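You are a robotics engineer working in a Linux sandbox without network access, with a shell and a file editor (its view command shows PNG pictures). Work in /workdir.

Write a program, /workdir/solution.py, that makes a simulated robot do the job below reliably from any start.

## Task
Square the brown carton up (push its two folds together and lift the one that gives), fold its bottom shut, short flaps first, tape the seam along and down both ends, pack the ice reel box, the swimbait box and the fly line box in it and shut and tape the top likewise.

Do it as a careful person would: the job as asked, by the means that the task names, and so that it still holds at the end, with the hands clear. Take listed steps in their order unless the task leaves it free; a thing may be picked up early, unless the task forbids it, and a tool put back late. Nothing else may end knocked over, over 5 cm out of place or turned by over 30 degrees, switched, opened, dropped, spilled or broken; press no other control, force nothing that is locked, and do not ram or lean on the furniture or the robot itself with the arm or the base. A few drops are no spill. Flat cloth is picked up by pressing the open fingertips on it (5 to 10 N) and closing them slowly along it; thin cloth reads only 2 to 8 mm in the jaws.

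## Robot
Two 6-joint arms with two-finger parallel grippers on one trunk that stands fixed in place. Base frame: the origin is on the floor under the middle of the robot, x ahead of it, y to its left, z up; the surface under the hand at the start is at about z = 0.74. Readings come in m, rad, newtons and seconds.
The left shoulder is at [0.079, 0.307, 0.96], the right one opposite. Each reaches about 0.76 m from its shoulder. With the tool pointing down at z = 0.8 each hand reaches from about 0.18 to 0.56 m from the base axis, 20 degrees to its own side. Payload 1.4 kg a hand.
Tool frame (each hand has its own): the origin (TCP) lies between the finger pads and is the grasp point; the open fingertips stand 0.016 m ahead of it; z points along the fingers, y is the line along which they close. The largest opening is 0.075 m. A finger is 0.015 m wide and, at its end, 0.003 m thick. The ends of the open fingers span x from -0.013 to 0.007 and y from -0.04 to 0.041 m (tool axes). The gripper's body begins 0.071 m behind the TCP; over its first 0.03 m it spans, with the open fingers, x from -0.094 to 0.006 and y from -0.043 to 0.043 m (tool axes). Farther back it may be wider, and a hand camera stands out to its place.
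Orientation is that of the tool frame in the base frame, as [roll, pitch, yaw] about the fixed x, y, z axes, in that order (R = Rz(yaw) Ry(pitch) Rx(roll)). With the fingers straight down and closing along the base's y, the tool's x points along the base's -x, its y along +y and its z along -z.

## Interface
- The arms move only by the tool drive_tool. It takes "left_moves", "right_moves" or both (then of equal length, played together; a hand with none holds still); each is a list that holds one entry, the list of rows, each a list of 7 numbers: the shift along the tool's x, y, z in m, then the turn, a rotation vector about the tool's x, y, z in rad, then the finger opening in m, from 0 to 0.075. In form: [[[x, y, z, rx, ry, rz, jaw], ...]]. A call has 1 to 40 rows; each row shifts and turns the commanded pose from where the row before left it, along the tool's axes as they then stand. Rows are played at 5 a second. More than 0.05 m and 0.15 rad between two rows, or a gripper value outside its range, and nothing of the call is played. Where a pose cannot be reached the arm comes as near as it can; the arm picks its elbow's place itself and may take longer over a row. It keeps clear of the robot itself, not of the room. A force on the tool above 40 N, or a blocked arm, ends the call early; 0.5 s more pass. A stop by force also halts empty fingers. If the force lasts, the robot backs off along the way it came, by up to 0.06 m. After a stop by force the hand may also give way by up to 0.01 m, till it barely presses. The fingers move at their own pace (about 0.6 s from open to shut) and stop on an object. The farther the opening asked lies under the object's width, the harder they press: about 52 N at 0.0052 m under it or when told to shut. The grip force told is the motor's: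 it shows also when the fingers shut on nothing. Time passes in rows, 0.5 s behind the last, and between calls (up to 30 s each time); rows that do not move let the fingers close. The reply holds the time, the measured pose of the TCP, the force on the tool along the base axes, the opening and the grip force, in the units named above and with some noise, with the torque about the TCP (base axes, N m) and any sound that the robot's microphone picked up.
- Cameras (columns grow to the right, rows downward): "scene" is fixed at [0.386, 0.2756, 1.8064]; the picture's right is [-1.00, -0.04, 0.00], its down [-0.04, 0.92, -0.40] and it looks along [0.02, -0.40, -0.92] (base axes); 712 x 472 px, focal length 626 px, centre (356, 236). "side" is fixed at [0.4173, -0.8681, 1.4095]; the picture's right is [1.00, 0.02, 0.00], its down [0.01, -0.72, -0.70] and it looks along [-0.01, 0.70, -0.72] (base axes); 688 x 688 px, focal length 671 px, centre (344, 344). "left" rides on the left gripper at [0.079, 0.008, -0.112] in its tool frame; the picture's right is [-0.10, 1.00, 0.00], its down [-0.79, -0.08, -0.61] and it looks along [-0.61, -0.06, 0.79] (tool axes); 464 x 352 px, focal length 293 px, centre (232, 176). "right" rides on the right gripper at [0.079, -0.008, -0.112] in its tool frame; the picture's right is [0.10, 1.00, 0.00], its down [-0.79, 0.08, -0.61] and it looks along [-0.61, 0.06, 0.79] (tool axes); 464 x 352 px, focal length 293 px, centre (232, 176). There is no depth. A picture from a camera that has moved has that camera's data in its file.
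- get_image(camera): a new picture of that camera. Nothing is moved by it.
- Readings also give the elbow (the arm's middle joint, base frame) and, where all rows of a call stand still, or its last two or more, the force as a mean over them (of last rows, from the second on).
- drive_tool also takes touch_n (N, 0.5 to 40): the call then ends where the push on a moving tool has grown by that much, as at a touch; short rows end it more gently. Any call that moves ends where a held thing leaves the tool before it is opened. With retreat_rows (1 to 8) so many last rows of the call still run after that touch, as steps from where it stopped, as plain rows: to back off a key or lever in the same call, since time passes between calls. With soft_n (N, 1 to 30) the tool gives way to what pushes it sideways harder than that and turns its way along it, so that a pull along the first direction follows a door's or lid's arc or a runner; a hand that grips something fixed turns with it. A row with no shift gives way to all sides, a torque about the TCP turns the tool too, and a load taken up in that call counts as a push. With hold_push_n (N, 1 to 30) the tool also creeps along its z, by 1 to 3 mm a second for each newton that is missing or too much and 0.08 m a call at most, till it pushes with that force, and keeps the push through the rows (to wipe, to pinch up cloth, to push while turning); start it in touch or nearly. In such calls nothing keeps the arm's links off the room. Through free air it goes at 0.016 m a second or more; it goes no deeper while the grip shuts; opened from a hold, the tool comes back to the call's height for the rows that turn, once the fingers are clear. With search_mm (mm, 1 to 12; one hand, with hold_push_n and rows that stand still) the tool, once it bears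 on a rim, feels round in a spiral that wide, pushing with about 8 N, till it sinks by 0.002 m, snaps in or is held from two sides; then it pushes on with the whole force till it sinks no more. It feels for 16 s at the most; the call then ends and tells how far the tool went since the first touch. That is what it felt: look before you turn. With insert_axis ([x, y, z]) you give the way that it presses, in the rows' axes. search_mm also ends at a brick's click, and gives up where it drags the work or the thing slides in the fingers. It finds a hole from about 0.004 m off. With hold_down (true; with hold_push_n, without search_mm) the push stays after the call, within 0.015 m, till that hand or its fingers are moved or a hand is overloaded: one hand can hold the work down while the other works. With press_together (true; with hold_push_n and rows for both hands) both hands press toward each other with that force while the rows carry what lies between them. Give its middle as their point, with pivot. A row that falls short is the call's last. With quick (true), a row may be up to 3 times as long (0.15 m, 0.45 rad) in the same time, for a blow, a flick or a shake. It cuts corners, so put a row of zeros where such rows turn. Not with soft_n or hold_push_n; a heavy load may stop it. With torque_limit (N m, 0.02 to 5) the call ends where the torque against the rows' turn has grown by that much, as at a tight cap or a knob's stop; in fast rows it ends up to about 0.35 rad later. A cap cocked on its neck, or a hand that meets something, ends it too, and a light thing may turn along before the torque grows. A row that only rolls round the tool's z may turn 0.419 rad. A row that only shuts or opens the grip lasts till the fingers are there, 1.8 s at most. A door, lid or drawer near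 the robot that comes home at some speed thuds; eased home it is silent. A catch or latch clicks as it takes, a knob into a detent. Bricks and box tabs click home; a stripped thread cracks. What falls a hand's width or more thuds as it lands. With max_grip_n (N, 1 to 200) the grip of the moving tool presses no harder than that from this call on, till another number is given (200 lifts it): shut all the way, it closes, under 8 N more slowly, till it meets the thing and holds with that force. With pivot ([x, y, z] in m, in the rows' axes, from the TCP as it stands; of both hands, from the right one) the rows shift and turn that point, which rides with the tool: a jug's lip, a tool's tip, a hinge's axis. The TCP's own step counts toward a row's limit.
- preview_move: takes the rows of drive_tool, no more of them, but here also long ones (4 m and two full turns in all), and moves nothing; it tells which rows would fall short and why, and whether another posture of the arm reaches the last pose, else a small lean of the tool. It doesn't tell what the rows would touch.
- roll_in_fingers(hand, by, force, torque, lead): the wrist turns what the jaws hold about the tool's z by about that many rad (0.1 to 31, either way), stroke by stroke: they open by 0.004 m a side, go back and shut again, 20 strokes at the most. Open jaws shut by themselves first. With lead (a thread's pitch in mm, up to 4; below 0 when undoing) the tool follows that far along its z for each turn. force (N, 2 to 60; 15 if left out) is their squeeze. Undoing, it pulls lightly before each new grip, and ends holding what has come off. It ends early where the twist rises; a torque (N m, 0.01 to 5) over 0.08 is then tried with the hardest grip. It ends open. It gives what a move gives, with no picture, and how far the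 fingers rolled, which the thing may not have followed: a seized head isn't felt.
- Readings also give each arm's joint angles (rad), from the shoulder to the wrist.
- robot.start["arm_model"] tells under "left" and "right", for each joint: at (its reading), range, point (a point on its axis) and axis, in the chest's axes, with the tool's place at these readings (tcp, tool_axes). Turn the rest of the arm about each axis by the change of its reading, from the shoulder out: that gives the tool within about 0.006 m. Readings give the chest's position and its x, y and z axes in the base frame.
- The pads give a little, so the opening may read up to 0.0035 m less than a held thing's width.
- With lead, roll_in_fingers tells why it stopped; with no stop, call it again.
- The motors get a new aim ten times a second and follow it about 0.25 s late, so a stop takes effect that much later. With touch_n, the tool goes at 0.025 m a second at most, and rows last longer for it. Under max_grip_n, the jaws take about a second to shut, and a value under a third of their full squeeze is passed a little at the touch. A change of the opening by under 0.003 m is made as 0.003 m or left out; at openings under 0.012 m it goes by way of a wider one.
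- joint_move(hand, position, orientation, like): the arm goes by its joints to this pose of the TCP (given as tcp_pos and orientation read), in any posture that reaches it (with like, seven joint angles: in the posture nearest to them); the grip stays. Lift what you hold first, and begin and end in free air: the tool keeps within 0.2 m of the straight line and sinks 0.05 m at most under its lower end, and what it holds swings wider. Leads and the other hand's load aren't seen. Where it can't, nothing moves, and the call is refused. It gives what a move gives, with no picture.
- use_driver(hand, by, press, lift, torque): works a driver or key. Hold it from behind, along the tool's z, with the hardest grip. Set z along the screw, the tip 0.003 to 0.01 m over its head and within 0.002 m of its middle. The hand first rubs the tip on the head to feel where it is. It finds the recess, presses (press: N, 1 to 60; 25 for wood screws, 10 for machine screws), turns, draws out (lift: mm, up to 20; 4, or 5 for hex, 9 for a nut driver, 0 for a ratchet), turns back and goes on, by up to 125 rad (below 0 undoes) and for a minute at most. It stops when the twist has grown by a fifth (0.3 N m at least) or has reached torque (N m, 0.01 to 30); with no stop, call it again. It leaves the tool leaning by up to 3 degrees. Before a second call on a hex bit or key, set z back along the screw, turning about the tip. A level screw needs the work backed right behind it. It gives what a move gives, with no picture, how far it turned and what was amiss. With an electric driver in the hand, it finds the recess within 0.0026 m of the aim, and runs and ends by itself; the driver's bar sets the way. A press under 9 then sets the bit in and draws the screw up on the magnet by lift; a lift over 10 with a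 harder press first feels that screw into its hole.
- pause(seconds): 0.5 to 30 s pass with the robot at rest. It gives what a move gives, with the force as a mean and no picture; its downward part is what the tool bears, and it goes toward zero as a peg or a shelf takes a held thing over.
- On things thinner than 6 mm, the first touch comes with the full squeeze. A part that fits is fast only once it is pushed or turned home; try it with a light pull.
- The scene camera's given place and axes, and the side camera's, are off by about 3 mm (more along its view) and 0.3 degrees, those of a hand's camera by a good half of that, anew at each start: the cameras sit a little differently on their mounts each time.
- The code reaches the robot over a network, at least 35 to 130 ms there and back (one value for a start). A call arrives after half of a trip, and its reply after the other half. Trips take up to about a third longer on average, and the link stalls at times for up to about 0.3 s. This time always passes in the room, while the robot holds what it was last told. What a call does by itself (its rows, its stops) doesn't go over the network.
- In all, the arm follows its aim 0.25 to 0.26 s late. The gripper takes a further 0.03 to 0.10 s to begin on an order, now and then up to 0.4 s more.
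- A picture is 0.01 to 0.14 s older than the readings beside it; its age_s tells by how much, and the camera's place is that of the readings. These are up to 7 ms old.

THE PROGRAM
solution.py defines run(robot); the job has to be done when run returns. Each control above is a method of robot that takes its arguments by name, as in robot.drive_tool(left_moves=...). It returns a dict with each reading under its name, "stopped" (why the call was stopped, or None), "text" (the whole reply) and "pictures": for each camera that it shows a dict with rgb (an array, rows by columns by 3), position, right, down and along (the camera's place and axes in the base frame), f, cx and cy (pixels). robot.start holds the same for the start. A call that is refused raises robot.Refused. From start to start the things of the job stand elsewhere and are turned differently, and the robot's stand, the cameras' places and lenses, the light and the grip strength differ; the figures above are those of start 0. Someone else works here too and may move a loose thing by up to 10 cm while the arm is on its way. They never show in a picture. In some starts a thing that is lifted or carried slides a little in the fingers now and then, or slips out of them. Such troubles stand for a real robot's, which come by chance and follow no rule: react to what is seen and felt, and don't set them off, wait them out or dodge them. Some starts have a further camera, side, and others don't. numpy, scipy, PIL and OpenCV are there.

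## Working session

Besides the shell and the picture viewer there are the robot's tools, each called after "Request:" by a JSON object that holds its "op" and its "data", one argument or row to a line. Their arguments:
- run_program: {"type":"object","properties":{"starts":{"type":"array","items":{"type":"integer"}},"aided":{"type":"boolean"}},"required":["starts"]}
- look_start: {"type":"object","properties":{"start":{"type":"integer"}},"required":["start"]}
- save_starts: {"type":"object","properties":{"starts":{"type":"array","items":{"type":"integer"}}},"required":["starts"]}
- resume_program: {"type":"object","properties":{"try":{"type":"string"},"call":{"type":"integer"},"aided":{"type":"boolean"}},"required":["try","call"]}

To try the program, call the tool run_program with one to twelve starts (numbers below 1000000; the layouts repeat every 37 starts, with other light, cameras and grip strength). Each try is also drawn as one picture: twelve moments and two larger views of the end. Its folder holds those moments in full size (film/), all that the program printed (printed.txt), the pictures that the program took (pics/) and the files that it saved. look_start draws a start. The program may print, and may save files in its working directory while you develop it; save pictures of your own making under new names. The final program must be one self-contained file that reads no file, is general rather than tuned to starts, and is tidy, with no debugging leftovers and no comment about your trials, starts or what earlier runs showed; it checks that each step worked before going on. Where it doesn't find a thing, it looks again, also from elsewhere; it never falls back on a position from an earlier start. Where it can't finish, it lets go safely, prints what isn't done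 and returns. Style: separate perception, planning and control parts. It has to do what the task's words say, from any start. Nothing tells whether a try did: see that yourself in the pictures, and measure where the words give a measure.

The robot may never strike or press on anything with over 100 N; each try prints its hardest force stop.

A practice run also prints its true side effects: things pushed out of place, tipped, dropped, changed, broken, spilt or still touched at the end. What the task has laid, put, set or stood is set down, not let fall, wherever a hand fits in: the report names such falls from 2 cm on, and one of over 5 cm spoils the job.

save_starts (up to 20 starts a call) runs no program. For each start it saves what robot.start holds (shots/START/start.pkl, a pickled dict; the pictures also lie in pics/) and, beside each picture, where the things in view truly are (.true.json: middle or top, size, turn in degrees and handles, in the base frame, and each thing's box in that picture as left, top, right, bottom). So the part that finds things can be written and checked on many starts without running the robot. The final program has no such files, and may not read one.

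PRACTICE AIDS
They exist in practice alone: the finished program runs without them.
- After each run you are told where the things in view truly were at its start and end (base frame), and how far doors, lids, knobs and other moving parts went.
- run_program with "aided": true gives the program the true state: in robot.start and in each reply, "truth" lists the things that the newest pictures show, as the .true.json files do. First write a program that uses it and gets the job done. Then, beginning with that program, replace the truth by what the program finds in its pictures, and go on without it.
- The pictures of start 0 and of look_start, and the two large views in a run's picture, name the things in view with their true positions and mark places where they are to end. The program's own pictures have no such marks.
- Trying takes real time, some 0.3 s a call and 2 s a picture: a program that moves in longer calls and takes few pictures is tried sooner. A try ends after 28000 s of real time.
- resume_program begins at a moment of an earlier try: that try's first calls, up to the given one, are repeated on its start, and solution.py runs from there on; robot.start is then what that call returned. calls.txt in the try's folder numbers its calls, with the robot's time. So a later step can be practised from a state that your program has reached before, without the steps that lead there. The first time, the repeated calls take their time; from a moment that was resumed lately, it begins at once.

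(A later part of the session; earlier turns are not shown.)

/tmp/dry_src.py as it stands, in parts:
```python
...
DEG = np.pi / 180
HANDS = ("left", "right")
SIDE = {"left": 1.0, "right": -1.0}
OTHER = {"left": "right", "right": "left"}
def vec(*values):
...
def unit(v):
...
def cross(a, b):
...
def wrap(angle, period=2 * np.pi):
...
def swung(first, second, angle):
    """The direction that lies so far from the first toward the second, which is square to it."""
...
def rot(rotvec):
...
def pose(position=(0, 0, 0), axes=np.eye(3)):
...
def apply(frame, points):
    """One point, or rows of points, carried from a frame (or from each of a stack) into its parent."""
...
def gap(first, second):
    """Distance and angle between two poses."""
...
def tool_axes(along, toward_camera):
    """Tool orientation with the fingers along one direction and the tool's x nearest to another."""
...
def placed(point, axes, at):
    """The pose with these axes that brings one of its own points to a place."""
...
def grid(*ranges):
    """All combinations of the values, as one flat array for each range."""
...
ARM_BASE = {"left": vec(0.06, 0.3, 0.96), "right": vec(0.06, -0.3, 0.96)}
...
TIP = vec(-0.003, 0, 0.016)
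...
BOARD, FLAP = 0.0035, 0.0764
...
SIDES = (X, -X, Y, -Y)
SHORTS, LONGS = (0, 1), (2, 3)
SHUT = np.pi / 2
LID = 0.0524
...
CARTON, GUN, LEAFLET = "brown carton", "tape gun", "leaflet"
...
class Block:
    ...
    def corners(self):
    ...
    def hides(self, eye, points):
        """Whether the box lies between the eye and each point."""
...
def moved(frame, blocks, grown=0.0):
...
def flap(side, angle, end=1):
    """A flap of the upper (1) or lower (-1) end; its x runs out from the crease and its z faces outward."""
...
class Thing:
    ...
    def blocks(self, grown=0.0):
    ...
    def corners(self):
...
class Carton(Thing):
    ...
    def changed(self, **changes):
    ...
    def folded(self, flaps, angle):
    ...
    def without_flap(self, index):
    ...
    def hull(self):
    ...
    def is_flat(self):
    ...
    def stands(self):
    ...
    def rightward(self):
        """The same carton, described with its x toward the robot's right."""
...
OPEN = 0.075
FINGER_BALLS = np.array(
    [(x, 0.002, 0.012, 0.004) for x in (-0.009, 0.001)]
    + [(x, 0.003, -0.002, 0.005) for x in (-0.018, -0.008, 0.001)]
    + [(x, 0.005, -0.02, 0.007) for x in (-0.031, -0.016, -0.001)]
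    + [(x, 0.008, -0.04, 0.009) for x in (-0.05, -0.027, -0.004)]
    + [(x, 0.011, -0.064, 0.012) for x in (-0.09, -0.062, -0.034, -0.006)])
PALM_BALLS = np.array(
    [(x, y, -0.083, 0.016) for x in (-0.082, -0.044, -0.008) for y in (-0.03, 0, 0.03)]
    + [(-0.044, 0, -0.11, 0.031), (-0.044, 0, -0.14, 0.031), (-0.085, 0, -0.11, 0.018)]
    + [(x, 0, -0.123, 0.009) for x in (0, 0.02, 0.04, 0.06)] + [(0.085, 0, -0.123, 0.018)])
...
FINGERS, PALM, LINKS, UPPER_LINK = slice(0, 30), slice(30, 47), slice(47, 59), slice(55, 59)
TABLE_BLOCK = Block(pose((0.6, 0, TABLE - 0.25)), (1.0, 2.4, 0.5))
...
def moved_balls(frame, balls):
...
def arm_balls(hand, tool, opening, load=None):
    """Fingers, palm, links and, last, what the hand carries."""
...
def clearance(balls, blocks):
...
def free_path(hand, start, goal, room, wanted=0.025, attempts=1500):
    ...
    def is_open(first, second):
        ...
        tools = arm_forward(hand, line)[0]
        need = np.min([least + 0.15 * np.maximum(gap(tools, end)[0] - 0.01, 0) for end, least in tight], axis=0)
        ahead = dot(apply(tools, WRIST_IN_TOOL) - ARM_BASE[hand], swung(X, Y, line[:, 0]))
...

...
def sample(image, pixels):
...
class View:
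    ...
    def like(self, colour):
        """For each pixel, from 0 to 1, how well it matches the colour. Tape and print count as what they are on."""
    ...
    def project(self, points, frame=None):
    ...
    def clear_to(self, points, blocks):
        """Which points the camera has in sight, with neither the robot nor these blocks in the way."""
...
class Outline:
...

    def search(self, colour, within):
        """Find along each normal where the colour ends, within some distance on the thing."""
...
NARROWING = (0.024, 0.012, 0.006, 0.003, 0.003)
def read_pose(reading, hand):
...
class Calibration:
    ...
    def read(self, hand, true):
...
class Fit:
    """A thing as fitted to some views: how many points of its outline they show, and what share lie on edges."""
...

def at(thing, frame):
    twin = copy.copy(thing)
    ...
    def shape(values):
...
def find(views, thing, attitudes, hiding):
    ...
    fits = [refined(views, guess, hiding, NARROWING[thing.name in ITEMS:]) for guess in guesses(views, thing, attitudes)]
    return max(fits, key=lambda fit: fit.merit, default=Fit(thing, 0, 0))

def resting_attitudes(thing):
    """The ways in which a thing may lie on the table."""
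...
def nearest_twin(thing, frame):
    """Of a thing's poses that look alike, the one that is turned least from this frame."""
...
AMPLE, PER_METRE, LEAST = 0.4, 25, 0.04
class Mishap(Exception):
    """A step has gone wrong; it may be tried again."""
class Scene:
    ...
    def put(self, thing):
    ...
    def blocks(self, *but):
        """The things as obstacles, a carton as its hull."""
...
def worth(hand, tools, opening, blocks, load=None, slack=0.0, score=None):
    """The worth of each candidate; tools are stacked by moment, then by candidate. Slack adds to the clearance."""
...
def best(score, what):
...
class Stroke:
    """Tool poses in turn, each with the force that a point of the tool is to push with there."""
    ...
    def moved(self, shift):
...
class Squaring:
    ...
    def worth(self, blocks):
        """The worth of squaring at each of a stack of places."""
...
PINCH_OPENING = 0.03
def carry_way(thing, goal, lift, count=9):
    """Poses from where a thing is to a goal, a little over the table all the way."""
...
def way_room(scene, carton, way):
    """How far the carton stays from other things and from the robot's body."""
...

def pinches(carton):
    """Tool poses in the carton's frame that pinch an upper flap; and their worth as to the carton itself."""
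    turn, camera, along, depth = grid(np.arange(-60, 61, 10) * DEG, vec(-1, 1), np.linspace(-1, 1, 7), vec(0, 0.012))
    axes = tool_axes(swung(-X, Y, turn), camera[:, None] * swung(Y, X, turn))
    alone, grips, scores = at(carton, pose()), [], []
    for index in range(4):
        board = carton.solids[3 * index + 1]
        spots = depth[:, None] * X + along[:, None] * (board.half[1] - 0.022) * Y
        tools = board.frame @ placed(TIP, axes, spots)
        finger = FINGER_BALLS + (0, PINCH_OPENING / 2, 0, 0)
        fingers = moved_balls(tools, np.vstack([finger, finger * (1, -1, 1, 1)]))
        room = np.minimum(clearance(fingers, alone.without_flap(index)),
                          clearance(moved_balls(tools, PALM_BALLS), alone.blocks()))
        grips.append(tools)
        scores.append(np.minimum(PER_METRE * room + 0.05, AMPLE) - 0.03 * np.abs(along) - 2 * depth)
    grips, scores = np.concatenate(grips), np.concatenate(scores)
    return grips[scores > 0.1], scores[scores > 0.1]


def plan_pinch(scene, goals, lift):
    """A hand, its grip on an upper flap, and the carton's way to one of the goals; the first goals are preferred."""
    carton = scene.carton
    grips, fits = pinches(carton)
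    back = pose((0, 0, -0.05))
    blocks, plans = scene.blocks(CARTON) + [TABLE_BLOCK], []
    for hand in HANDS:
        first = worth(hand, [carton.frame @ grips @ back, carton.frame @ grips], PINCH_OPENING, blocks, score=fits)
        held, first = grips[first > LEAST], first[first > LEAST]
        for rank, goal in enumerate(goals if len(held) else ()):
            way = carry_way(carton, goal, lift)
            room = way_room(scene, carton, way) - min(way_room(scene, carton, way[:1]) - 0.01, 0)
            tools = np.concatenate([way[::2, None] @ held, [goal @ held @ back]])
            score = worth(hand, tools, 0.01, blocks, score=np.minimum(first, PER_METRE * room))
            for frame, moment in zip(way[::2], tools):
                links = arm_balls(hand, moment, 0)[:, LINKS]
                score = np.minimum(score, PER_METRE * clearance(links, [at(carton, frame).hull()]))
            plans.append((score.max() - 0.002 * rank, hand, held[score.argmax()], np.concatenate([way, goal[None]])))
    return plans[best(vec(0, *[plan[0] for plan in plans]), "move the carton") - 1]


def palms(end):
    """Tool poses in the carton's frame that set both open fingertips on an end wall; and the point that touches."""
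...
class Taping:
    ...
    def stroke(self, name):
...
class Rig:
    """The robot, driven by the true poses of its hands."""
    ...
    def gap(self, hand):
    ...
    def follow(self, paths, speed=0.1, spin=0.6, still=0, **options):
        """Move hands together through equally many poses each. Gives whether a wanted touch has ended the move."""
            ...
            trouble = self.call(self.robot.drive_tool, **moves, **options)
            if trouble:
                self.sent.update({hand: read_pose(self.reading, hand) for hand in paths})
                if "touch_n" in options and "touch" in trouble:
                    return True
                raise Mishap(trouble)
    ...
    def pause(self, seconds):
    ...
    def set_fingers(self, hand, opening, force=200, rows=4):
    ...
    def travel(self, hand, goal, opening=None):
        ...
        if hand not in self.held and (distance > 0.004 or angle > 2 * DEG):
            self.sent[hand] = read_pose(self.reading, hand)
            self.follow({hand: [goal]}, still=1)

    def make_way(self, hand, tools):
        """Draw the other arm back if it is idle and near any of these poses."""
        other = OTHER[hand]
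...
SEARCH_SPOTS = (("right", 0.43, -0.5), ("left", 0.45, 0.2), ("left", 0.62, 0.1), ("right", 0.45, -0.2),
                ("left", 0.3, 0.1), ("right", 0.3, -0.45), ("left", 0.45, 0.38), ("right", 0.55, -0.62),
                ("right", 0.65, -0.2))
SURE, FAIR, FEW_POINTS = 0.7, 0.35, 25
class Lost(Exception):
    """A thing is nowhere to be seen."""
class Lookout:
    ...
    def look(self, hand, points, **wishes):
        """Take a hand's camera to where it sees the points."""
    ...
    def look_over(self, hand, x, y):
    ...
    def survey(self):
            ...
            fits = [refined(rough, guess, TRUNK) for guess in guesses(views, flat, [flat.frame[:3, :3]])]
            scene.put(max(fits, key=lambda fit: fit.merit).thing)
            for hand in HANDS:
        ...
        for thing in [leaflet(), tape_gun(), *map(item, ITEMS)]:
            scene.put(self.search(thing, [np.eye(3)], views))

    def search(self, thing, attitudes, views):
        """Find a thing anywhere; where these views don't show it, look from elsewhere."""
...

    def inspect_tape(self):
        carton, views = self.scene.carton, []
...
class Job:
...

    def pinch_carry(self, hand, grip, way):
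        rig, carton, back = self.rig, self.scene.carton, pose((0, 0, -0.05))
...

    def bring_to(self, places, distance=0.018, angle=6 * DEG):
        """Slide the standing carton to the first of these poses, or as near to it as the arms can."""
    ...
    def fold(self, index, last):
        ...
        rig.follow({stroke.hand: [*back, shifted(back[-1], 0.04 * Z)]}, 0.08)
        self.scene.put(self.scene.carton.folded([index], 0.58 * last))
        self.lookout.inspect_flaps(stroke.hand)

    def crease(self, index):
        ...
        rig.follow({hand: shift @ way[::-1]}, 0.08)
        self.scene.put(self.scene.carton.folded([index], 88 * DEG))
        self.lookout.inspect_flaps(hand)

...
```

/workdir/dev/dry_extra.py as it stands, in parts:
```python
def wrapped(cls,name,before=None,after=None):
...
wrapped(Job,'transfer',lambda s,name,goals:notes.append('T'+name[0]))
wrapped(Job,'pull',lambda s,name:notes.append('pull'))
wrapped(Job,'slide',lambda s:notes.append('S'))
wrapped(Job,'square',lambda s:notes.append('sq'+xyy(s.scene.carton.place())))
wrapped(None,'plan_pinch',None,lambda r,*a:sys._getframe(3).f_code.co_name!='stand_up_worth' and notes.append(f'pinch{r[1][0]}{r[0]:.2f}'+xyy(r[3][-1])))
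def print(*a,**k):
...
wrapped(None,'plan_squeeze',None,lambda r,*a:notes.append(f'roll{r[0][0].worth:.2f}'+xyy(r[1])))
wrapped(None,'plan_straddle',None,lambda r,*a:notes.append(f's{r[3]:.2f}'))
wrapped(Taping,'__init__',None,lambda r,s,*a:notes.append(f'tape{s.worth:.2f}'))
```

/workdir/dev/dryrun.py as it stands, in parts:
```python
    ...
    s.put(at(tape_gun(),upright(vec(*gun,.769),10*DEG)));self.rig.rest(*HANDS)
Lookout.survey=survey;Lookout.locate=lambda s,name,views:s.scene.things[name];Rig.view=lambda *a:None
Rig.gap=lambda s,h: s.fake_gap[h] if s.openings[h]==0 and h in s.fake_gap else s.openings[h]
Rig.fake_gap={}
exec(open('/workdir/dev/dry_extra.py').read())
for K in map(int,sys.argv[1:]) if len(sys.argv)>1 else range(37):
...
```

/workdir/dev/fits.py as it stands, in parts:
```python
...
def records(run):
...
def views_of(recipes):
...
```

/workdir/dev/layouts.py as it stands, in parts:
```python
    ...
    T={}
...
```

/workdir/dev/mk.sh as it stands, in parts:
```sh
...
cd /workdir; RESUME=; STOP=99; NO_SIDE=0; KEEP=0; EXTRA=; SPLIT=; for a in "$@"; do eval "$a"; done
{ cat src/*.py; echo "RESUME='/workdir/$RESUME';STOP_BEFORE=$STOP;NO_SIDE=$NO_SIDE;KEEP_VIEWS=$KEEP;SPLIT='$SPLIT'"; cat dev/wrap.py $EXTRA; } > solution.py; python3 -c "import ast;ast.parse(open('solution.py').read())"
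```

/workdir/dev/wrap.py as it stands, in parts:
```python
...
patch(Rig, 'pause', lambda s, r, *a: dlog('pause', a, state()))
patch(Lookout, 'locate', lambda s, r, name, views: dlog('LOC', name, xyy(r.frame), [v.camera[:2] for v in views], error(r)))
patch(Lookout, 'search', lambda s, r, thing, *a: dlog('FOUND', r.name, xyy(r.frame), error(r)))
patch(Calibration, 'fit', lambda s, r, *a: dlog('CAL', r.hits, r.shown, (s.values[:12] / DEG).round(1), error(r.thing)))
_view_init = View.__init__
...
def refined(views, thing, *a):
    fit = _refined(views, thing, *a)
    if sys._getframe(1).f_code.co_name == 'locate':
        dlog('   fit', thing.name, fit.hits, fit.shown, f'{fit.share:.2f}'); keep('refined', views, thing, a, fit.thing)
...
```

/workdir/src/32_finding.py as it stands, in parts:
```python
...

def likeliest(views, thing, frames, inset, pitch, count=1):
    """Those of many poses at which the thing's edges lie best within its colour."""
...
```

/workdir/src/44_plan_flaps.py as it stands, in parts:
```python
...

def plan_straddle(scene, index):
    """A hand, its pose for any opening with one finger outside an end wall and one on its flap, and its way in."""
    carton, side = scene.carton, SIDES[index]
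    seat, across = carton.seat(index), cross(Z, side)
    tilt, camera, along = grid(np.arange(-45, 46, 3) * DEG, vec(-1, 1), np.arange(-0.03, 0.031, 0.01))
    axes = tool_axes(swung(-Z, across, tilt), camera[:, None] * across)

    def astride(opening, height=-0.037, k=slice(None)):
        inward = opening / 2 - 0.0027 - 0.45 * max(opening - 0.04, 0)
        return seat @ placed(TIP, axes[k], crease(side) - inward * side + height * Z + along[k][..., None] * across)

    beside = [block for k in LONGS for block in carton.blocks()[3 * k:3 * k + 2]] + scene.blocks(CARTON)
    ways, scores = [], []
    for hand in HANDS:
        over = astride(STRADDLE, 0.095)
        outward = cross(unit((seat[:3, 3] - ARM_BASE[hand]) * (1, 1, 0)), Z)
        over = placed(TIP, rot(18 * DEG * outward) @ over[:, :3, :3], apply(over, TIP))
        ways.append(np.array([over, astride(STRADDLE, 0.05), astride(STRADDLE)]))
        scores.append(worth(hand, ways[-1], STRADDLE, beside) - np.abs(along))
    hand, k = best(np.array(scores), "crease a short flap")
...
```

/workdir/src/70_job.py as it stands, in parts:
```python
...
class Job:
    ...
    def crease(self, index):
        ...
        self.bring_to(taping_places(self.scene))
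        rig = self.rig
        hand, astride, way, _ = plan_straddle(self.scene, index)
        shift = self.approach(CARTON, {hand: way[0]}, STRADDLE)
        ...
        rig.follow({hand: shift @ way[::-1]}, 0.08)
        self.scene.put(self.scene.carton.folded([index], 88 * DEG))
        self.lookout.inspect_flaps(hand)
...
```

```bash
cd /workdir; python3 - <<'E'
s=open('src/44_plan_flaps.py').read()
old=s[s.index("def plan_straddle"):]
new='''def plan_straddle(scene, index):
    """A stroke down astride an end wall, with one finger outside it and the other on its flap."""
    carton, side = scene.carton, SIDES[index]
    seat, across = carton.seat(index), cross(Z, side)
    tilt, camera, along = grid(np.arange(-45, 46, 3) * DEG, vec(-1, 1), np.arange(-0.03, 0.031, 0.01))
    axes = tool_axes(swung(-Z, across, tilt), camera[:, None] * across)
    spots = crease(side) - 0.015 * side + along[:, None] * across
    over, high, low = (seat @ placed(TIP, axes, spots + height * Z) for height in (0.095, 0.05, -0.037))
    beside = [block for k in LONGS for block in carton.blocks()[3 * k:3 * k + 2]] + scene.blocks(CARTON)
    ways, scores = [], []
    for hand in HANDS:
        outward = cross(unit((seat[:3, 3] - ARM_BASE[hand]) * (1, 1, 0)), Z)
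        ways.append(np.array([placed(TIP, rot(18 * DEG * outward) @ over[:, :3, :3], apply(over, TIP)), high, low]))
        scores.append(worth(hand, ways[-1], STRADDLE, beside) - np.abs(along))
    hand, k = best(np.array(scores), "crease a short flap")
    return Stroke(HANDS[hand], ways[hand][:, k], worth=scores[hand][k])


'''
open('src/44_plan_flaps.py','w').write(s.replace(old,new))
s=open('src/70_job.py').read()
old=s[s.index("        rig = self.rig\n        hand, astride"):s.index("        self.scene.put(self.scene.carton.folded([index], 88")]
new='''        rig, stroke = self.rig, plan_straddle(self.scene, index)
        hand = stroke.hand
        way = self.approach(CARTON, {hand: stroke.tools[0]}, STRADDLE) @ stroke.tools
        rig.follow({hand: way}, 0.06)
        rig.set_fingers(hand, 0.026, force=15, rows=6)
        rig.pause(9)
        rig.set_fingers(hand, STRADDLE if rig.gap(hand) < 0.045 else OPEN, rows=2)
        rig.follow({hand: way[::-1]}, 0.08)
'''
open('src/70_job.py','w').write(s.replace(old,new))
s=open('dev/dry_extra.py').read()
open('dev/dry_extra.py','w').write(s.replace("s{r[3]:.2f}","s{r.worth:.2f}"))
E
dev/mk.sh RESUME=runs/045_start7/state_5.pkl STOP=6 SPLIT=fold
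```

```text
(no output)
```

Request:
{"op": "resume_program", "data": {
  "try": "045_start7",
  "call": 135,
  "aided": true
}}

```text
start 7: the program ran to its end; ended at 483 s after 97 calls; force stops 0; side effects: order carton left top is still touched; order carton back bottom is still touched; order carton right bottom is still touched; order carton front top is still touched; picture: runs/046_start7/film.png
truly, at the start (base frame, m): ice reel box middle [0.281, 0.12, 0.76], turned 81.0 degrees; brown carton inside top [0.281, -0.25, 0.818], turned -47.0 degrees; swimbait box middle [0.391, 0.06, 0.755], turned -91.0 degrees; fly line box middle [0.483, 0.015, 0.757], turned 31.0 degrees; brown carton back wall middle [0.416, -0.329, 0.751], turned to 178.0 degrees (shut 90.0, open 0.0); brown carton back bottom flap middle [0.351, -0.39, 0.751], turned to 0.0 degrees (shut 90.0, open 0.0); brown carton right wall middle [0.44, -0.355, 0.744], turned to 2.0 degrees (shut 90.0, open 0.0); brown carton right bottom flap middle [0.378, -0.413, 0.744], turned to -0.0 degrees (shut 90.0, open 0.0); brown carton back top flap middle [0.481, -0.268, 0.751], turned to 0.0 degrees (shut 90.0, open 0.0); brown carton front bottom flap middle [0.249, -0.28, 0.742], turned to 0.0 degrees (shut 90.0, open 0.0); brown carton left wall middle [0.29, -0.194, 0.748], turned to 2.0 degrees (shut 90.0, open 0.0); brown carton right top flap middle [0.502, -0.296, 0.744], turned to -0.0 degrees (shut 90.0, open 0.0); brown carton left bottom flap middle [0.228, -0.252, 0.748], turned to 0.0 degrees (shut 90.0, open 0.0); brown carton front top flap middle [0.378, -0.159, 0.742], turned to 0.0 degrees (shut 90.0, open 0.0); brown carton left top flap middle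 [0.352, -0.136, 0.748], turned to 0.0 degrees (shut 90.0, open 0.0); red tape gun middle [0.364, -0.596, 0.769], turned 10.0 degrees
truly, at the end (base frame, m): brown carton middle [0.317, -0.388, 0.933], turned 102.0 degrees; ice reel box middle [0.322, 0.246, 0.76], turned -158.0 degrees; brown carton inside top [0.231, -0.407, 0.921], turned 102.0 degrees; swimbait box middle [0.447, 0.243, 0.755], turned -92.0 degrees; fly line box middle [0.546, 0.218, 0.757], turned 91.0 degrees; brown carton front top flap middle [0.369, -0.377, 0.862], turned to 2.8 degrees (shut 90.0, open 0.0); brown carton left top flap middle [0.333, -0.5, 0.819], turned to 4.4 degrees (shut 90.0, open 0.0); brown carton right top flap middle [0.287, -0.285, 0.819], turned to 1.2 degrees (shut 90.0, open 0.0); brown carton back top flap middle [0.255, -0.41, 0.77], turned to 2.4 degrees (shut 90.0, open 0.0); red tape gun middle [0.364, -0.596, 0.769], turned 10.0 degrees; brown carton left wall middle [0.282, -0.514, 0.886], turned to 93.0 degrees (shut 90.0, open 0.0); brown carton right wall middle [0.235, -0.295, 0.886], turned to 93.0 degrees (shut 90.0, open 0.0); brown carton back wall middle [0.201, -0.421, 0.839], turned to 87.0 degrees (shut 90.0, open 0.0); brown carton left bottom flap middle [0.241, -0.485, 0.926], turned to 80.6 degrees (shut 90.0, open 0.0); brown carton front bottom flap middle [0.263, -0.4, 1.003], turned to 1.0 degrees (shut 90.0, open 0.0); brown carton right bottom flap middle [0.185, -0.31, 0.953], turned to 5.9 degrees (shut 90.0, open 0.0)
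truly, parts that move: brown carton back wall turns from 90 (shut) to 0 (open) degrees: 178 at the start, 45 to 178 on the way, 87 at the end; brown carton back bottom flap turns from 90 (shut) to 0 (open) degrees: 0 at the start, -0.2 to 0 on the way, -0.2 at the end; brown carton right wall turns from 90 (shut) to 0 (open) degrees: 2 at the start, 2 to 135 on the way, 93 at the end; brown carton right bottom flap turns from 90 (shut) to 0 (open) degrees: -0 at the start, -1.2 to 5.9 on the way, 5.9 at the end; brown carton back top flap turns from 90 (shut) to 0 (open) degrees: 0 at the start, -1.4 to 2.4 on the way, 2.4 at the end; brown carton front bottom flap turns from 90 (shut) to 0 (open) degrees: 0 at the start, 0 to 1.1 on the way, 1 at the end; brown carton left wall turns from 90 (shut) to 0 (open) degrees: 2 at the start, 2 to 135 on the way, 93 at the end; brown carton right top flap turns from 90 (shut) to 0 (open) degrees: -0 at the start, -0 to 1.2 on the way, 1.2 at the end
trying again: the brown carton is not where it was
trying again: stopped in row 1 (right hand): the held thing left the tool; the commanded pose is now the measured one
FAILED 5 folding the bottom's short flaps = old(s, *a, **k); after(s, r, *a, **k); return r
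  File "solution.py", line 1991, in search
    raise Lost(thing.name)
<run_path>.Lost: brown carton
```

```bash
cd /workdir; cat > dev/log.sh <<'E'
#!/bin/bash
# log.sh RUN [from-step] [pattern] : the log without travels and fits
f=$(ls -d /workdir/runs/$1*)/log.txt
grep -vE '>travel|   fit |LOC (tape|ice|fly|swim)' $f | awk -v k="===== ${2:-}" 'index($0,k){p=1} p' | grep -E "${3:-.}" | sed -E 's/ +/ /g; s/\[ /[/g; s/ \]/]/g; s/([0-9])\.( |\])/\1\2/g; s/brown carton/C/; s/0\.([0-9]{3})/.\1/g; s/-0( |\])/0\1/g'"; s/'//g" | cut -c1-${W:-230}
E
chmod +x dev/log.sh; dev/log.sh 046_start7 | head -60
```

```text
[136 250s] ===== 5 folding the bottoms short flaps real=1
[140 254s] LOC C (.361,-.187,.867,-72) [sc, si, ri] err[-0.2 1.3 1] +0.4d lean-3.8 up[-2 1 0 -1] w86 b 1 0 0 0 t 0 0 0 0 @.436,-.170,.866 y107 t90
[141 256s] pinch_carry:2194 | r[.316 -.085 0.96] e[1 -1 -3] 0.8d F[0 0 0] g30 w86 b 1 0 0 0 t 0 0 0 0 @.436,-.170,.866 y107 t90
[142 258s] fingers right 2.6mm 55.7N
[143 260s] pinch_carry:2196 | r[.335 -0.12 0.96] e[-1 -1 -4] 1.2d F[0 1 1] g3 f6:rbf-6 w87 b 1 -1 0 0 t 0 0 0 0 @.479,-.140,.867 y134 t89
[144 261s] pinch_carry:2197 | r[.336 -0.12 .959] e[0 -1 -3] 1.0d F[-1 0 0] g3 f6:rbf-6 w87 b 1 -1 0 0 t 0 0 2 0 @.480,-.139,.866 y134 t90
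[145 263s] fingers right 29.6mm 0.1N
[146 264s] pinch_carry:2200 | r[.313 -.139 .997] e[1 1 -4] 0.8d F[0 1 -1] g30 w87 b 1 -1 0 0 t 0 0 2 0 @.479,-.140,.866 y134 t90
[150 267s] LOC C (.432,-.213,.867,-38) [ri, sc, si] err[0.1 0.1 1] +0.8d lean-3.4 up[2 4 -1 -1] w87 b 1 1 0 0 t 0 0 1 0 @.483,-.156,.866 y141 t90
[155 272s] find C 234 363 0.64 3
[155 272s] LOC C (.435,-.195,.867,-37) [sc, si, ri] err[1.3 5.2 -5] +2.6d lean-4.5 up[6 -2 -3 -6] w87 b 1 0 0 0 t 0 0 3 -1 @.485,-.143,.872 y140 t90
PRINT trying again: the C is not where it was
[156 276s] withdraw:1913 | r[.319 -.181 1.085] e[-2 -1 -6] 2.0d F[-1 0 0] g30 w87 b 1 0 0 0 t 0 0 1 0 @.486,-.143,.866 y141 t90
[160 280s] LOC C (.436,-.200,.867,-38) [sc, si] err[0.9 0.4 1] +0.6d lean-3.6 up[1 0 -1 -2] w87? b 1? 0 0? 0 t -0? 0? 1? 0 @.486,-.143,.866 y141 t90
[165 286s] LOC C (.435,-.201,.867,-38) [sc, si, ri] err[0.3 -0.1 1] +0.7d lean-3.4 up[1 0 -2 -2] w87 b 1 0 0 0 t 0 0? 1 0 @.486,-.143,.866 y141 t90
[166 289s] fold:2241 | r[.507 -.318 .978] e[24 -5 27] 9.0d F[1 0 14] g0 f6:lbf-6 w87 b 0 0 0 0 t 0 0? 1 0 @.486,-.143,.866 y141 t90
[167 291s] fold:2241 | r[.496 -.308 .977] e[24 -6 27] 8.7d F[0 0 15] g0 f6:lbf-6 w87 b 12 0 0 0 t 0 0? 1 0 @.486,-.143,.866 y141 t90
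[168 292s] fold:2241 | r[.485 -.298 .974] e[16 -4 20] 6.3d F[0 1 11] g0 f6:lbf-4 w87 b 25 0 0 0 t 0 0? 1 0 @.486,-.144,.866 y141 t90
[169 293s] fold:2241 | r[.472 -.287 .961] e[9 -1 11] 3.5d F[1 0 5] g0 f5:lbf-4 w87 b 44 0 0 0 t 0 0 1 0 @.486,-.144,.866 y141 t90
[170 294s] fold:2241 | r[.463 -.279 .949] e[6 0 6] 2.2d F[2 0 4] g0 f0:lbf-5 w87 b 56 0 0 0 t 0 0 1 0 @.486,-.144,.866 y141 t90
[171 295s] fold:2241 | r[.461 -.276 .943] e[12 -5 13] 4.5d F[2 -2 6] g0 f1:lbf-6 w87 b 63 0 0 0 t 0 0 1 0 @.486,-.144,.866 y141 t90
[172 296s] fold:2241 | r[.456 -.272 .935] e[11 -4 14] 4.7d F[3 -2 5] g0 f1:lbf-5 w87 b 75 0 0 0 t 0 0 1 0 @.483,-.142,.866 y141 t90
[173 297s] fold:2241 | r[.451 -.267 .924] e[11 -3 13] 4.3d F[2 -2 5] g0 f0:lbf-6 w87 b 90 0 0 0 t 0 0 1 0 @.479,-.138,.866 y141 t90
[174 298s] fold:2241 | r[.447 -.266 .913] e[11 -4 13] 4.3d F[1 0 5] g0 f1:lbf-4 w87 b 105 0 0 0 t 0 0 1 0 @.478,-.137,.866 y141 t90
[175 302s] pause (4,) w87 b 106 0 0 0 t 0 0 1 0 @.478,-.137,.866 y141 t90
[176 304s] fold:2244 | r[.456 -.268 .929] e[0 0 2] 1.0d F[0 0 1] g0 f0:lbf-4 w87 b 86 0 0 0 t 0 0 1 0 @.483,-.138,.866 y143 t90
[177 305s] fold:2244 | r[0.46 -0.27 .938] e[1 0 2] 1.1d F[0 -1 0] g0 f0:lbf-3 w87 b 73 0 0 0 t 0 0 1 0 @.484,-.138,.866 y143 t90
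[178 306s] fold:2244 | r[.463 -.274 .946] e[1 0 1] 0.6d F[0 0 -1] g0 f0:lbf-3 w87 b 62 0 0 0 t 0 0 1 0 @.484,-.138,.866 y143 t90
[179 307s] fold:2244 | r[.467 -.277 .953] e[1 0 1] 0.5d F[0 0 -1] g0 w87 b 61 0 0 0 t 0 0 1 0 @.484,-.138,.866 y143 t90
[180 308s] fold:2244 | r[.471 -0.28 1] e[1 0 2] 0.7d F[-2 0 -1] g0 w87 b 61 0 0 0 t 0 0 1 0 @.484,-.138,.866 y143 t90
[184 315s] LOC C (.436,-.195,.867,-38) [ri, sc, si] err[3 0.3 1] -0.1d lean-3.6 up[56 2 0 1] w87 b 61 0 0 0 t 0 0 1 0 @.484,-.138,.866 y143 t90
[189 325s] LOC C (.435,-.196,.867,-36) [sc, si, ri] err[0 1.2 1] +1.2d lean-3.6 up[56 0 4 -2] w87 b 61 0 0 0 t 0 0 1? 0 @.484,-.138,.866 y143 t90
[190 328s] crease:2254 | r[.488 -.281 .896] e[-1 0 5] 0.6d F[0 0 4] g60 f1:lbf-2 w87 b 124 0 0 0 t 0 0 1? 0 @.484,-.138,.866 y143 t90
[191 332s] ! [stopped in row 1 (right hand): the held thing left the tool; the commanded pose is now the measured one]
PRINT trying again: stopped in row 1 (right hand): the held thing left the tool; the commanded pose is now the measured one
[192 334s] withdraw:1913 | r[.489 -.281 .984] e[-1 1 0] 0.2d F[-2 0 -1] g26 f1:lw+1 f1:lbf-4 w87 b 135 0 0 0 t 0 0 1? 0 @.491,-.149,.903 y145 t89
[195 338s] find C 65 240 0.27 2
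[195 338s] find C 64 239 0.27 2
[199 346s] find C 148 583 0.25 5
[203 355s] find C 212 823 0.26 8
[207 366s] find C 258 1057 0.24 11
[211 379s] find C 309 1512 0.20 14
[215 394s] find C 322 1769 0.18 17
[219 413s] find C 351 2474 0.14 20
[223 434s] find C 364 2774 0.13 23
[227 458s] find C 318 3586 0.09 26
[228 482s] ! [the right upper arm leant on something, up to 13 N]
[229 483s] ! [the right upper arm leant on something, up to 19 N]
[232 483s] find C 300 3956 0.08 29
Traceback (most recent call last):
 File "solution.py", line 2060, in achieve
 act()
 ~~~^^
 File "solution.py", line 2231, in <lambda>
 self.achieve(lambda: self.scene.carton.upper[index] > 84 * DEG, lambda: self.crease(index))
 ~~~~~~~~~~~^^^^^^^
 File "solution.py", line 2255, in crease
 rig.set_fingers(hand, .026, force=15, rows=6)
 ~~~~~~~~~~~~~~~^^^^^^^^^^^^^^^^^^^^^^^^^^^^^^^
 File "solution.py", line 2417, in f
```

```bash
cd /workdir; cat dev/vis.py | head -40; python3 - <<'E'
s=open('src/32_finding.py').read()
new='''def board_edges(boards):
    """Points along the side edges and the far edge of boards, each with the direction that leaves the board there."""
    across, along = np.linspace(-0.92, 0.92, 12), np.linspace(-0.3, 0.9, 5)
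    points = np.vstack([X + across[:, None] * Y] + [along[:, None] * X + side * Y for side in (-1, 1)])
    outward = np.repeat([X, -Y, Y], [len(across), len(along), len(along)], axis=0)
    return (np.array([apply(board.frame, points * board.half) for board in boards]),
            np.array([outward @ board.frame[:3, :3].T for board in boards]))


def edge_evidence(view, points, outward, hiding):
    """How plainly card ends at each of these points: from a little below zero to one, and zero out of sight."""
    contrast = 0
    for offset in (0.003, 0.006):
        inside, outside = (view.project(points + sense * offset * outward) for sense in (-1, 1))
        shade = np.log(sample(view.light, inside) / sample(view.light, outside))
        card = sample(view.like("card"), inside)
        contrast += card * np.minimum(2.5 * np.abs(shade) + 1 - sample(view.like("card"), outside), 1) - 0.3 * (1 - card)
    return (contrast / 2 - 0.15) * view.clear_to(points - 0.004 * outward, hiding) * view.clear_to(points + 0.006 * outward, ())


def with_flap_read(views, carton, index, hiding):
    """The carton with an upper flap at the angle at which it explains most edges that nothing else explains."""
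    angles = np.arange(-10, 121 if index in SHORTS else 91, 2) * DEG
    flaps = moved(carton.seat(index), [flap(SIDES[index], angle) for angle in angles])
    others = carton.without_flap(index)
    own, rest = board_edges(flaps), board_edges([board for board in others if board.half[0] < FLAP / 1.9])
    score = -2.0 * np.minimum(np.abs(angles - carton.upper[index]), 1)
    for view in views:
        weight = 1 if view.camera in HANDS else 0.5
        score += weight * edge_evidence(view, *own, hiding + others).sum(axis=1)
        taken = np.maximum(edge_evidence(view, *rest, hiding + others), 0)
        score -= [weight * np.sum(taken * board.hides(view.frame[:3, 3], rest[0] - 0.004 * rest[1])) for board in flaps]
    return carton.folded([index], angles[np.argmax(ndimage.gaussian_filter1d(score, 1))])


def likeliest('''
open('src/32_finding.py','w').write(s.replace("def likeliest(",new))
E
cat > dev/flaps.py <<'E'
"""flaps.py RUN.. : read all flaps in logged carton fits, against the truth"""
exec(open('/workdir/dev/fits.py').read().split("if __name__")[0])
def true_angles(T,c):
    out=[]
    for i in range(4):
        m=apply(c.seat(i),crease(SIDES[i]));fl=[t for n,t in T.items() if 'flap' in n and 'pivot' in t]
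        t=min(fl,key=lambda t:np.linalg.norm(t['pivot']-m));out.append(t['now'] if np.linalg.norm(t['pivot']-m)<.03 else np.nan)
    return np.array(out)
if __name__=='__main__':
  for run in sys.argv[1:]:
    for r in records(run):
        c=r[6]
        if r[1]!='refined' or c.name!=CARTON or c.is_flat() or not c.stands() or r[3][0][1] not in HANDS: continue
        V=views_of(r[3]);t=time.time();true=true_angles(r[2],c)
        read=[with_flap_read(V,c,i,r[5][0]).upper[i]/DEG for i in range(4)]
        wrong=[with_flap_read(V,c.folded([i],(0 if true[i]>20 else 58)*DEG),i,r[5][0]).upper[i]/DEG for i in range(4)]
        print(r[0],os.path.basename(V[0].file),'true',true.round(),'belief',(c.upper/DEG).round(),'read',np.round(read),'wrong prior',np.round(wrong),f'{(time.time()-t)/8:.2f}s')
E
python3 dev/flaps.py runs/045_start7 runs/045_start0
```

```text
import sys,json,glob,pickle,os;sys.path[:0]=['/workdir','/workdir/dev']
exec(''.join(open(f).read() for f in sorted(glob.glob('/workdir/src/[1-3]*.py'))))
np.set_printoptions(precision=3,suppress=True,linewidth=200)
from layouts import truth
def load(f):
    p=json.load(open(f[:-4]+'.json'));p['rgb']=cv2.imread(f)[...,::-1];return p
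def draw(view,outlines=(),blocks=(),scale=1,mask=True):
    im=view.rgb[...,::-1].copy()
    if mask:im[view.free==0]*=.5
    im=cv2.resize(im.astype(np.uint8),None,fx=scale,fy=scale,interpolation=cv2.INTER_CUBIC);P=lambda p:tuple(int(v) for v in np.clip((p+.5)*scale*8-4,-1e5,1e5))
    for b in blocks:
        c=view.project(b.corners())
        for i,j in EDGES:cv2.line(im,P(c[i]),P(c[j]),(255,0,255),1,cv2.LINE_AA,3)
    for o in outlines:
        for p,e,w in zip(o.pixels,o.edges,o.weights):
            cv2.circle(im,P(p),8,(255,0,255),-1,cv2.LINE_AA,3)
            if w>.1:cv2.circle(im,P(e),8,(0,255,0),-1,cv2.LINE_AA,3)
    return im
def sheet(ims,cols,w=None,out='/workdir/v/a.jpg'):
    w=w or ims[0].shape[1];ims=[cv2.resize(i,(w,int(i.shape[0]*w/i.shape[1])),interpolation=cv2.INTER_AREA) for i in ims];rows=[]
    for k in range(0,len(ims),cols):
        r=ims[k:k+cols];h=max(i.shape[0] for i in r);R=np.zeros((h,w*cols,3),np.uint8)
        for j,i in enumerate(r):R[:i.shape[0],j*w:j*w+w]=i
        rows.append(R)
    cv2.imwrite(out,np.vstack(rows),[1,88])
def true_place(T):
    c=T['brown carton'];return upright(vec(*c['centre'][:2],TABLE),c['yaw']*DEG)Traceback (most recent call last):
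  File "/workdir/dev/flaps.py", line 14, in <module>
    V=views_of(r[3]);t=time.time();true=true_angles(r[2],c)
                       ^^^^
NameError: name 'time' is not defined. Did you forget to import 'time'?
```

```bash
cd /workdir; sed -i '1s/import sys,json/import time,sys,json/' dev/vis.py; python3 dev/flaps.py runs/045_start7 runs/045_start0 | sed -E 's/ +/ /g; s/\.( |\])/\1/g'
```

```text
134 157_right.png true [nan nan nan nan] belief [-0 4 1 2] read [-2 18 4 8] wrong prior [64 18 86 52] 0.03s
149 172_right.png true [ 1 1 0 -0] belief [ 2 3 -1 -1] read [2 2 0 0] wrong prior [2 2 0 0] 0.03s
169 193_right.png true [62 -0 -1 -0] belief [58 2 -2 3] read [58 2 -2 2] wrong prior [58 2 -2 2] 0.03s
194 218_right.png true [76 1 -1 -1] belief [58 2 -2 3] read [74 4 -2 2] wrong prior [74 4 -2 2] 0.03s
209 234_right.png true [100 1 -1 -1] belief [88 2 1 3] read [100 0 0 0] wrong prior [100 0 0 0] 0.03s
220 245_right.png true [90 37 -1 -1] belief [88 58 -3 4] read [90 36 -4 4] wrong prior [90 36 -4 4] 0.03s
234 259_right.png true [90 37 -1 -1] belief [88 59 -3 3] read [88 36 -4 2] wrong prior [88 36 -4 2] 0.03s
249 275_right.png true [89 37 -1 -1] belief [88 88 -2 -1] read [ 84 104 -2 0] wrong prior [84 42 -2 0] 0.03s
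261 287_right.png true [nan nan nan nan] belief [88 88 52 -5] read [86 78 82 80] wrong prior [80 76 82 80] 0.03s
282 308_right.png true [89 37 1 -1] belief [88 88 50 3] read [84 88 -2 4] wrong prior [ 6 32 -2 6] 0.03s
297 323_right.png true [nan nan nan nan] belief [88 88 43 51] read [ 28 106 28 70] wrong prior [28 72 28 70] 0.03s
322 348_right.png true [nan nan nan nan] belief [88 88 43 50] read [ 64 102 62 54] wrong prior [64 60 62 68] 0.03s
123 144_right.png true [ 0 nan nan 0] belief [ 0 1 -0 1] read [ 2 44 38 18] wrong prior [ 2 44 38 18] 0.03s
156 177_right.png true [nan 0 0 0] belief [ 3 -1 -0 -0] read [ 6 0 -10 -2] wrong prior [ 6 0 16 -2] 0.03s
170 191_right.png true [ 2 -0 0 -0] belief [ 2 -0 1 -0] read [2 0 2 0] wrong prior [2 0 2 0] 0.03s
187 208_right.png true [ 2 nan 2 -0] belief [ 2 4 0 -1] read [ 2 16 16 -4] wrong prior [ 2 16 16 -4] 0.03s
202 223_right.png true [ 1 -1 1 -0] belief [ 2 -1 3 1] read [ 2 -2 2 0] wrong prior [ 2 -2 2 0] 0.03s
214 236_right.png true [68 -1 -2 -0] belief [58 1 -1 -1] read [68 0 0 0] wrong prior [68 0 0 0] 0.03s
239 262_right.png true [102 -1 -1 -0] belief [88 1 -1 -2] read [100 2 0 0] wrong prior [100 2 0 0] 0.03s
250 273_right.png true [nan nan nan nan] belief [88 59 -3 1] read [40 62 -2 2] wrong prior [40 62 -2 2] 0.03s
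264 287_right.png true [91 29 -1 -0] belief [88 56 -1 0] read [92 28 0 0] wrong prior [92 28 0 76] 0.03s
279 302_right.png true [nan nan nan nan] belief [88 88 1 3] read [ 92 120 86 -2] wrong prior [ 92 120 84 60] 0.03s
295 318_right.png true [32 91 -1 0] belief [88 88 2 1] read [58 90 0 2] wrong prior [32 90 0 2] 0.03s
318 341_right.png true [32 91 2 1] belief [88 88 4 1] read [60 92 4 2] wrong prior [32 92 4 2] 0.03s
330 353_right.png true [nan nan nan nan] belief [88 88 50 1] read [70 82 80 88] wrong prior [70 82 80 76] 0.03s
345 368_right.png true [32 91 1 2] belief [88 88 53 1] read [58 90 4 2] wrong prior [32 92 4 2] 0.03s
357 380_right.png true [nan nan nan nan] belief [88 88 50 51] read [78 88 38 86] wrong prior [72 86 38 86] 0.03s
372 395_right.png true [nan nan nan nan] belief [88 88 50 54] read [48 84 90 64] wrong prior [48 84 90 64] 0.03s
```

```bash
cd /workdir; python3 - <<'E'
def sub(f,old,new):
    s=open(f).read();assert s.count(old)==1,(f,old,s.count(old));open(f,'w').write(s.replace(old,new))
def cut(f,a,b,new):
    s=open(f).read();i=s.index(a);j=s.index(b,i) if b else len(s);open(f,'w').write(s[:i]+new+s[j:])
import inspect
open('dev/ed.py','w').write('''import os;os.chdir('/workdir')
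import glob
def F(f): return glob.glob('src/'+f+'*')[0] if f[0].isdigit() else f
def sub(f,old,new):
    f=F(f);s=open(f).read();assert s.count(old)==1,(f,old,s.count(old));open(f,'w').write(s.replace(old,new))
def cut(f,a,b,new):
    f=F(f);s=open(f).read();assert s.count(a)==1,(f,a,s.count(a));i=s.index(a);j=s.index(b,i+1) if b else len(s);open(f,'w').write(s[:i]+new+s[j:])
''')
E
cat > /tmp/e.py <<'E'
exec(open('/workdir/dev/ed.py').read())
cut('45','def pinches(','def palms(','''def pinches(carton):
    """Tool poses in the carton's frame that pinch an upper flap, poses clear of it to come from, and their worth."""
    turn, camera, along, depth, rising = grid(np.arange(-60, 61, 10) * DEG, vec(-1, 1), np.linspace(-1, 1, 7),
                                              vec(0, 0.012), vec(0, 1))
    axes = tool_axes(swung(-X, Y, turn), camera[:, None] * swung(Y, X, turn))
    finger = FINGER_BALLS + (0, PINCH_OPENING / 2, 0, 0)
    fingers = np.vstack([finger, finger * (1, -1, 1, 1)])
    alone, grips, hovers, scores = at(carton, pose()), [], [], []
    for index in range(4):
        board = carton.solids[3 * index + 1]
        spots = depth[:, None] * X + along[:, None] * (board.half[1] - 0.022) * Y
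        back = unit(1.5 * rising[:, None] * X - axes[:, :, 2])
        ways = board.frame @ placed(TIP, axes, spots + np.arange(0, 0.101, 0.01)[:, None, None] * back)
        clear = clearance(moved_balls(ways, fingers), [alone.hull()]) > 0.012
        room = np.minimum(clearance(moved_balls(ways[:6], fingers), alone.without_flap(index)).min(axis=0),
                          clearance(moved_balls(ways[0], PALM_BALLS), alone.blocks()))
        grips.append(ways[0])
        hovers.append(ways[clear.argmax(axis=0), np.arange(len(axes))])
        scores.append(clear[-1] * np.minimum(PER_METRE * room + 0.05, AMPLE) - 0.03 * np.abs(along) - 2 * depth)
    grips, hovers, scores = map(np.concatenate, (grips, hovers, scores))
    return grips[scores > 0.1], hovers[scores > 0.1], scores[scores > 0.1]


def plan_pinch(scene, goals, lift):
    """A hand, its grip on an upper flap, where it comes from, and the carton's way to one of the goals.

    The first goals are preferred.
    """
    carton = scene.carton
    all_grips, all_hovers, fits = pinches(carton)
    blocks, plans = scene.blocks(CARTON) + [TABLE_BLOCK], []
    for hand in HANDS:
        first = worth(hand, carton.frame @ np.array([all_hovers, all_grips]), PINCH_OPENING, blocks, score=fits)
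        keep = np.argsort(-first)[:min(np.sum(first > LEAST), 400)]
        grips, hovers = all_grips[keep], all_hovers[keep]
        for rank, goal in enumerate(goals if len(keep) else ()):
            way = carry_way(carton, goal, lift)
            room = way_room(scene, carton, way) - min(way_room(scene, carton, way[:1]) - 0.01, 0)
            frames = np.concatenate([carton.frame[None], way[::2], goal[None]])
            tools = np.concatenate([[carton.frame @ hovers], way[::2, None] @ grips, [goal @ hovers]])
            score = worth(hand, tools[1:], 0.01, blocks, score=np.minimum(first[keep], PER_METRE * room))
            for frame, moment in zip(frames, tools):
                good = score > 0
                links = arm_balls(hand, moment[good], 0)[:, LINKS]
                score[good] = np.minimum(score[good], PER_METRE * clearance(links, [at(carton, frame).hull()]) - 0.1)
            k = score.argmax()
            plans.append((score[k] - 0.002 * rank, hand, grips[k], hovers[k], np.concatenate([way, goal[None]])))
    return plans[best(vec(0, *[plan[0] for plan in plans]), "move the carton") - 1]


''')
cut('70','    def pinch_carry(','    def bring_to(','''    def pinch_carry(self, hand, grip, hover, way):
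        rig, carton = self.rig, self.scene.carton
        rig.make_way(hand, way @ grip)
        start = self.approach(CARTON, {hand: carton.frame @ hover}, PINCH_OPENING) @ carton.frame
        rig.follow({hand: [start @ hover, start @ grip]}, 0.06)
        rig.set_fingers(hand, 0, rows=4)
        if rig.gap(hand) < BOARD / 3:
            raise Mishap("the grip has missed the flap")
        rig.follow({hand: way[:-1] @ grip}, 0.08, 0.45)
        rig.follow({hand: way[-1:] @ grip}, 0.04)
        rig.set_fingers(hand, PINCH_OPENING, rows=3)
        self.scene.put(at(carton, way[-1]))
        rig.follow({hand: [way[-1] @ hover]})
        self.lookout.inspect(CARTON)

''')
sub('25','least + 0.15 *','least + 0.3 *')
sub('60','''        if trouble:
            raise Mishap(trouble)

    def room''','''        if trouble and "left the tool" not in trouble:
            raise Mishap(trouble)

    def room''')
sub('60','''        self.sent[hand] = read_pose(self.reading, hand)
        if self.room(hand, self.gap(hand))(self.at(hand)) < 0.02:
''','''        self.sent[hand] = read_pose(self.reading, hand)
        if hand not in self.held and self.reading[hand + "_gripper_force"] > 2 and self.gap(hand) > BOARD / 3:
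            self.set_fingers(hand, min(self.gap(hand) + 0.025, OPEN))
        if self.room(hand, self.gap(hand))(self.at(hand)) < 0.02:
''')
cut('62','    def search(self','    def inspect_tape','''    def search(self, shapes, attitudes, views):
        """Find a thing anywhere; where these views don't show it, look from elsewhere."""
        name = shapes[0].name
        for hand, x, y in [(None, 0, 0), ("neither", 0, 0), *SEARCH_SPOTS]:
            if hand == "neither":
                self.rig.rest(*HANDS)
                views = [view for view in views if view.camera in HANDS] + self.views()
            elif hand in self.rig.held:
                continue
            elif hand:
                views = views + [self.look_over(hand, x, y)]
            fit = best_fit(find(views, shape, attitudes, self.scene.hiding(name)) for shape in shapes)
            if fit.hits >= FEW_POINTS and fit.share >= FAIR * (0.6 if name == LEAFLET else 1):
                return fit.thing
        raise Lost(name)

    def glance(self, name, views, *other_shapes):
        """Correct a thing's pose by these views. Gives False if they show that it is gone."""
        shapes, hiding = [self.scene.things[name], *other_shapes], self.scene.hiding(name)
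        fit = best_fit(refined(views, shape, hiding) for shape in shapes)
        if fit.shown < FEW_POINTS:
            return True
        if fit.share < SURE:
            fit = best_fit([fit] + [find(views, shape, [shape.frame[:3, :3]], hiding) for shape in shapes])
        if fit.share >= FAIR:
            self.scene.put(nearest_twin(fit.thing, shapes[0].frame))
        return fit.share >= FAIR

    def locate(self, name, views, *other_shapes):
        """Correct a thing's pose by these views, or find it anew if it is not there."""
        thing = self.scene.things[name]
        if not self.glance(name, views, *other_shapes):
            found = self.search([thing, *other_shapes], resting_attitudes(thing), views)
            self.scene.put(nearest_twin(found, thing.frame))
        return self.scene.things[name]

    def inspect(self, name, hands=None):
        """Locate a thing with a hand's camera brought to look at it."""
        self.glance(name, self.views())
        thing = self.scene.things[name]
        points = apply(thing.frame, thing.corners())
        hands = hands or [max(set(HANDS) - set(self.rig.held), key=lambda hand: SIDE[hand] * points[:, 1].mean())]
        return self.locate(name, [self.look(hand, points) for hand in hands] + self.views())

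    def inspect_flaps(self, hand, flaps=(), angle=0):
        """Locate the standing carton and read its upper flaps, of which some may have been folded by this hand."""
        scene, before = self.scene, self.scene.carton.upper
        self.glance(CARTON, self.views(hand), scene.carton.folded(flaps, angle))
        scene.put(scene.carton.changed(upper=before))
        frame = scene.carton.rightward().frame
        points = apply(frame, np.column_stack(grid((-0.11, 0, 0.11), (-0.07, 0.07), [LID])))
        views = [self.look(eye, points, facing=unit(Z - 0.7 * SIDE[eye] * frame[:3, 0]), distance=0.27)
                 for eye in (hand, OTHER[hand]) if eye not in self.rig.held] + self.views()
        carton, hiding = self.locate(CARTON, views, scene.carton.folded(flaps, angle)), scene.hiding(CARTON)
        for index in (*flaps, *LONGS, *SHORTS):
            carton = with_flap_read(views, carton, index, hiding)
        scene.put(refined(views, carton, hiding, NARROWING[2:]).thing)

''')
sub('62','self.search(thing, [np.eye(3)], views)','self.search([thing], [np.eye(3)], views)')
sub('62','scene.put(max(fits, key=lambda fit: fit.merit).thing)','scene.put(best_fit(fits).thing)')
sub('32','''def at(thing, frame):''','''def best_fit(fits):
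    return max(fits, key=lambda fit: fit.merit)


def at(thing, frame):''')
sub('32','return max(fits, key=lambda fit: fit.merit, default=Fit(thing, 0, 0))','return best_fit(fits or [Fit(thing, 0, 0)])')
sub('70','''        self.scene.put(self.scene.carton.folded([index], 0.58 * last))
        self.lookout.inspect_flaps(stroke.hand)''','''        self.lookout.inspect_flaps(stroke.hand, [index], 0.58 * last)''')
sub('70','''        self.scene.put(self.scene.carton.folded([index], 88 * DEG))
        self.lookout.inspect_flaps(hand)''','''        self.lookout.inspect_flaps(hand, [index], SHUT)''')
sub('70','> 84 * DEG','> 82 * DEG')
sub('dev/wrap.py',"lambda s, r, name, views: dlog('LOC'","lambda s, r, name, views, *a: dlog('LOC'")
sub('dev/wrap.py',"== 'locate':","in ('glance', '<genexpr>', 'inspect_flaps') and sys._getframe(2).f_code.co_name != 'find':")
sub('dev/wrap.py',"patch(Calibration,","patch(Lookout, 'inspect_flaps', lambda s, r, *a: dlog('FLAPS', xyy(s.scene.carton.frame), error(s.scene.carton)))\npatch(Calibration,")
sub('dev/dryrun.py',"Lookout.locate=lambda s,name,views:s.scene.things[name];","Lookout.locate=lambda s,name,views,*a:s.scene.things[name];Lookout.glance=lambda *a:True;Lookout.inspect_flaps=lambda s,h,f=(),a=0:s.scene.put(s.scene.carton.folded(f,a));")
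sub('dev/dry_extra.py',"xyy(r[3][-1])","xyy(r[4][-1])")
sub('dev/dry_extra.py',"wrapped(Job,'pull'","wrapped(Job,'pinch_carry',lambda s,h,*a:Rig.fake_gap.update({h:.003}),lambda r,s,h,*a:Rig.fake_gap.pop(h,0))\nwrapped(Job,'pull'")
E
python3 /tmp/e.py; timeout 300 python3 dev/dryrun.py 5 7 2>&1 | fold -w 200| tail;dev/mk.sh RESUME=runs/045_start7/state_5.pkl STOP=6 SPLIT=fold
```

```text
 5 S sq(0.380,-0.045,-109) pinchr0.23(0.425,-0.160,135) s0.13 s0.20 tape0.26 G g(0.370,-0.470,22) G g(0.370,-0.470,22) roll0.09(0.390,-0.050,-90) roll0.20(0.310,0.030,-75) Pi pinchl0.40(0.330,0.050,-6
0) l0.06 Pf l-0.00 Ps l0.18 pinchl0.40(0.425,-0.190,-45) s0.22 s0.20 tape0.25 G g(0.420,-0.470,34) G g(0.419,-0.399,10) | 662s 207 calls, cpu 21s
 7 Ti Ts Tf S sq(0.410,-0.060,-101) pinchr0.23(0.425,-0.190,130) s0.16 s0.20 tape0.20 G g(0.345,-0.595,10) roll0.10(0.390,-0.050,-90) roll0.19(0.400,-0.030,-90) Pi pinchr0.40(0.330,0.050,-60) l0.08 Pf
 l0.08 Ps l0.18 pinchl0.40(0.425,-0.190,-50) s0.23 s0.20 tape0.25 G g(0.370,-0.595,22) | 679s 209 calls, cpu 18s
```

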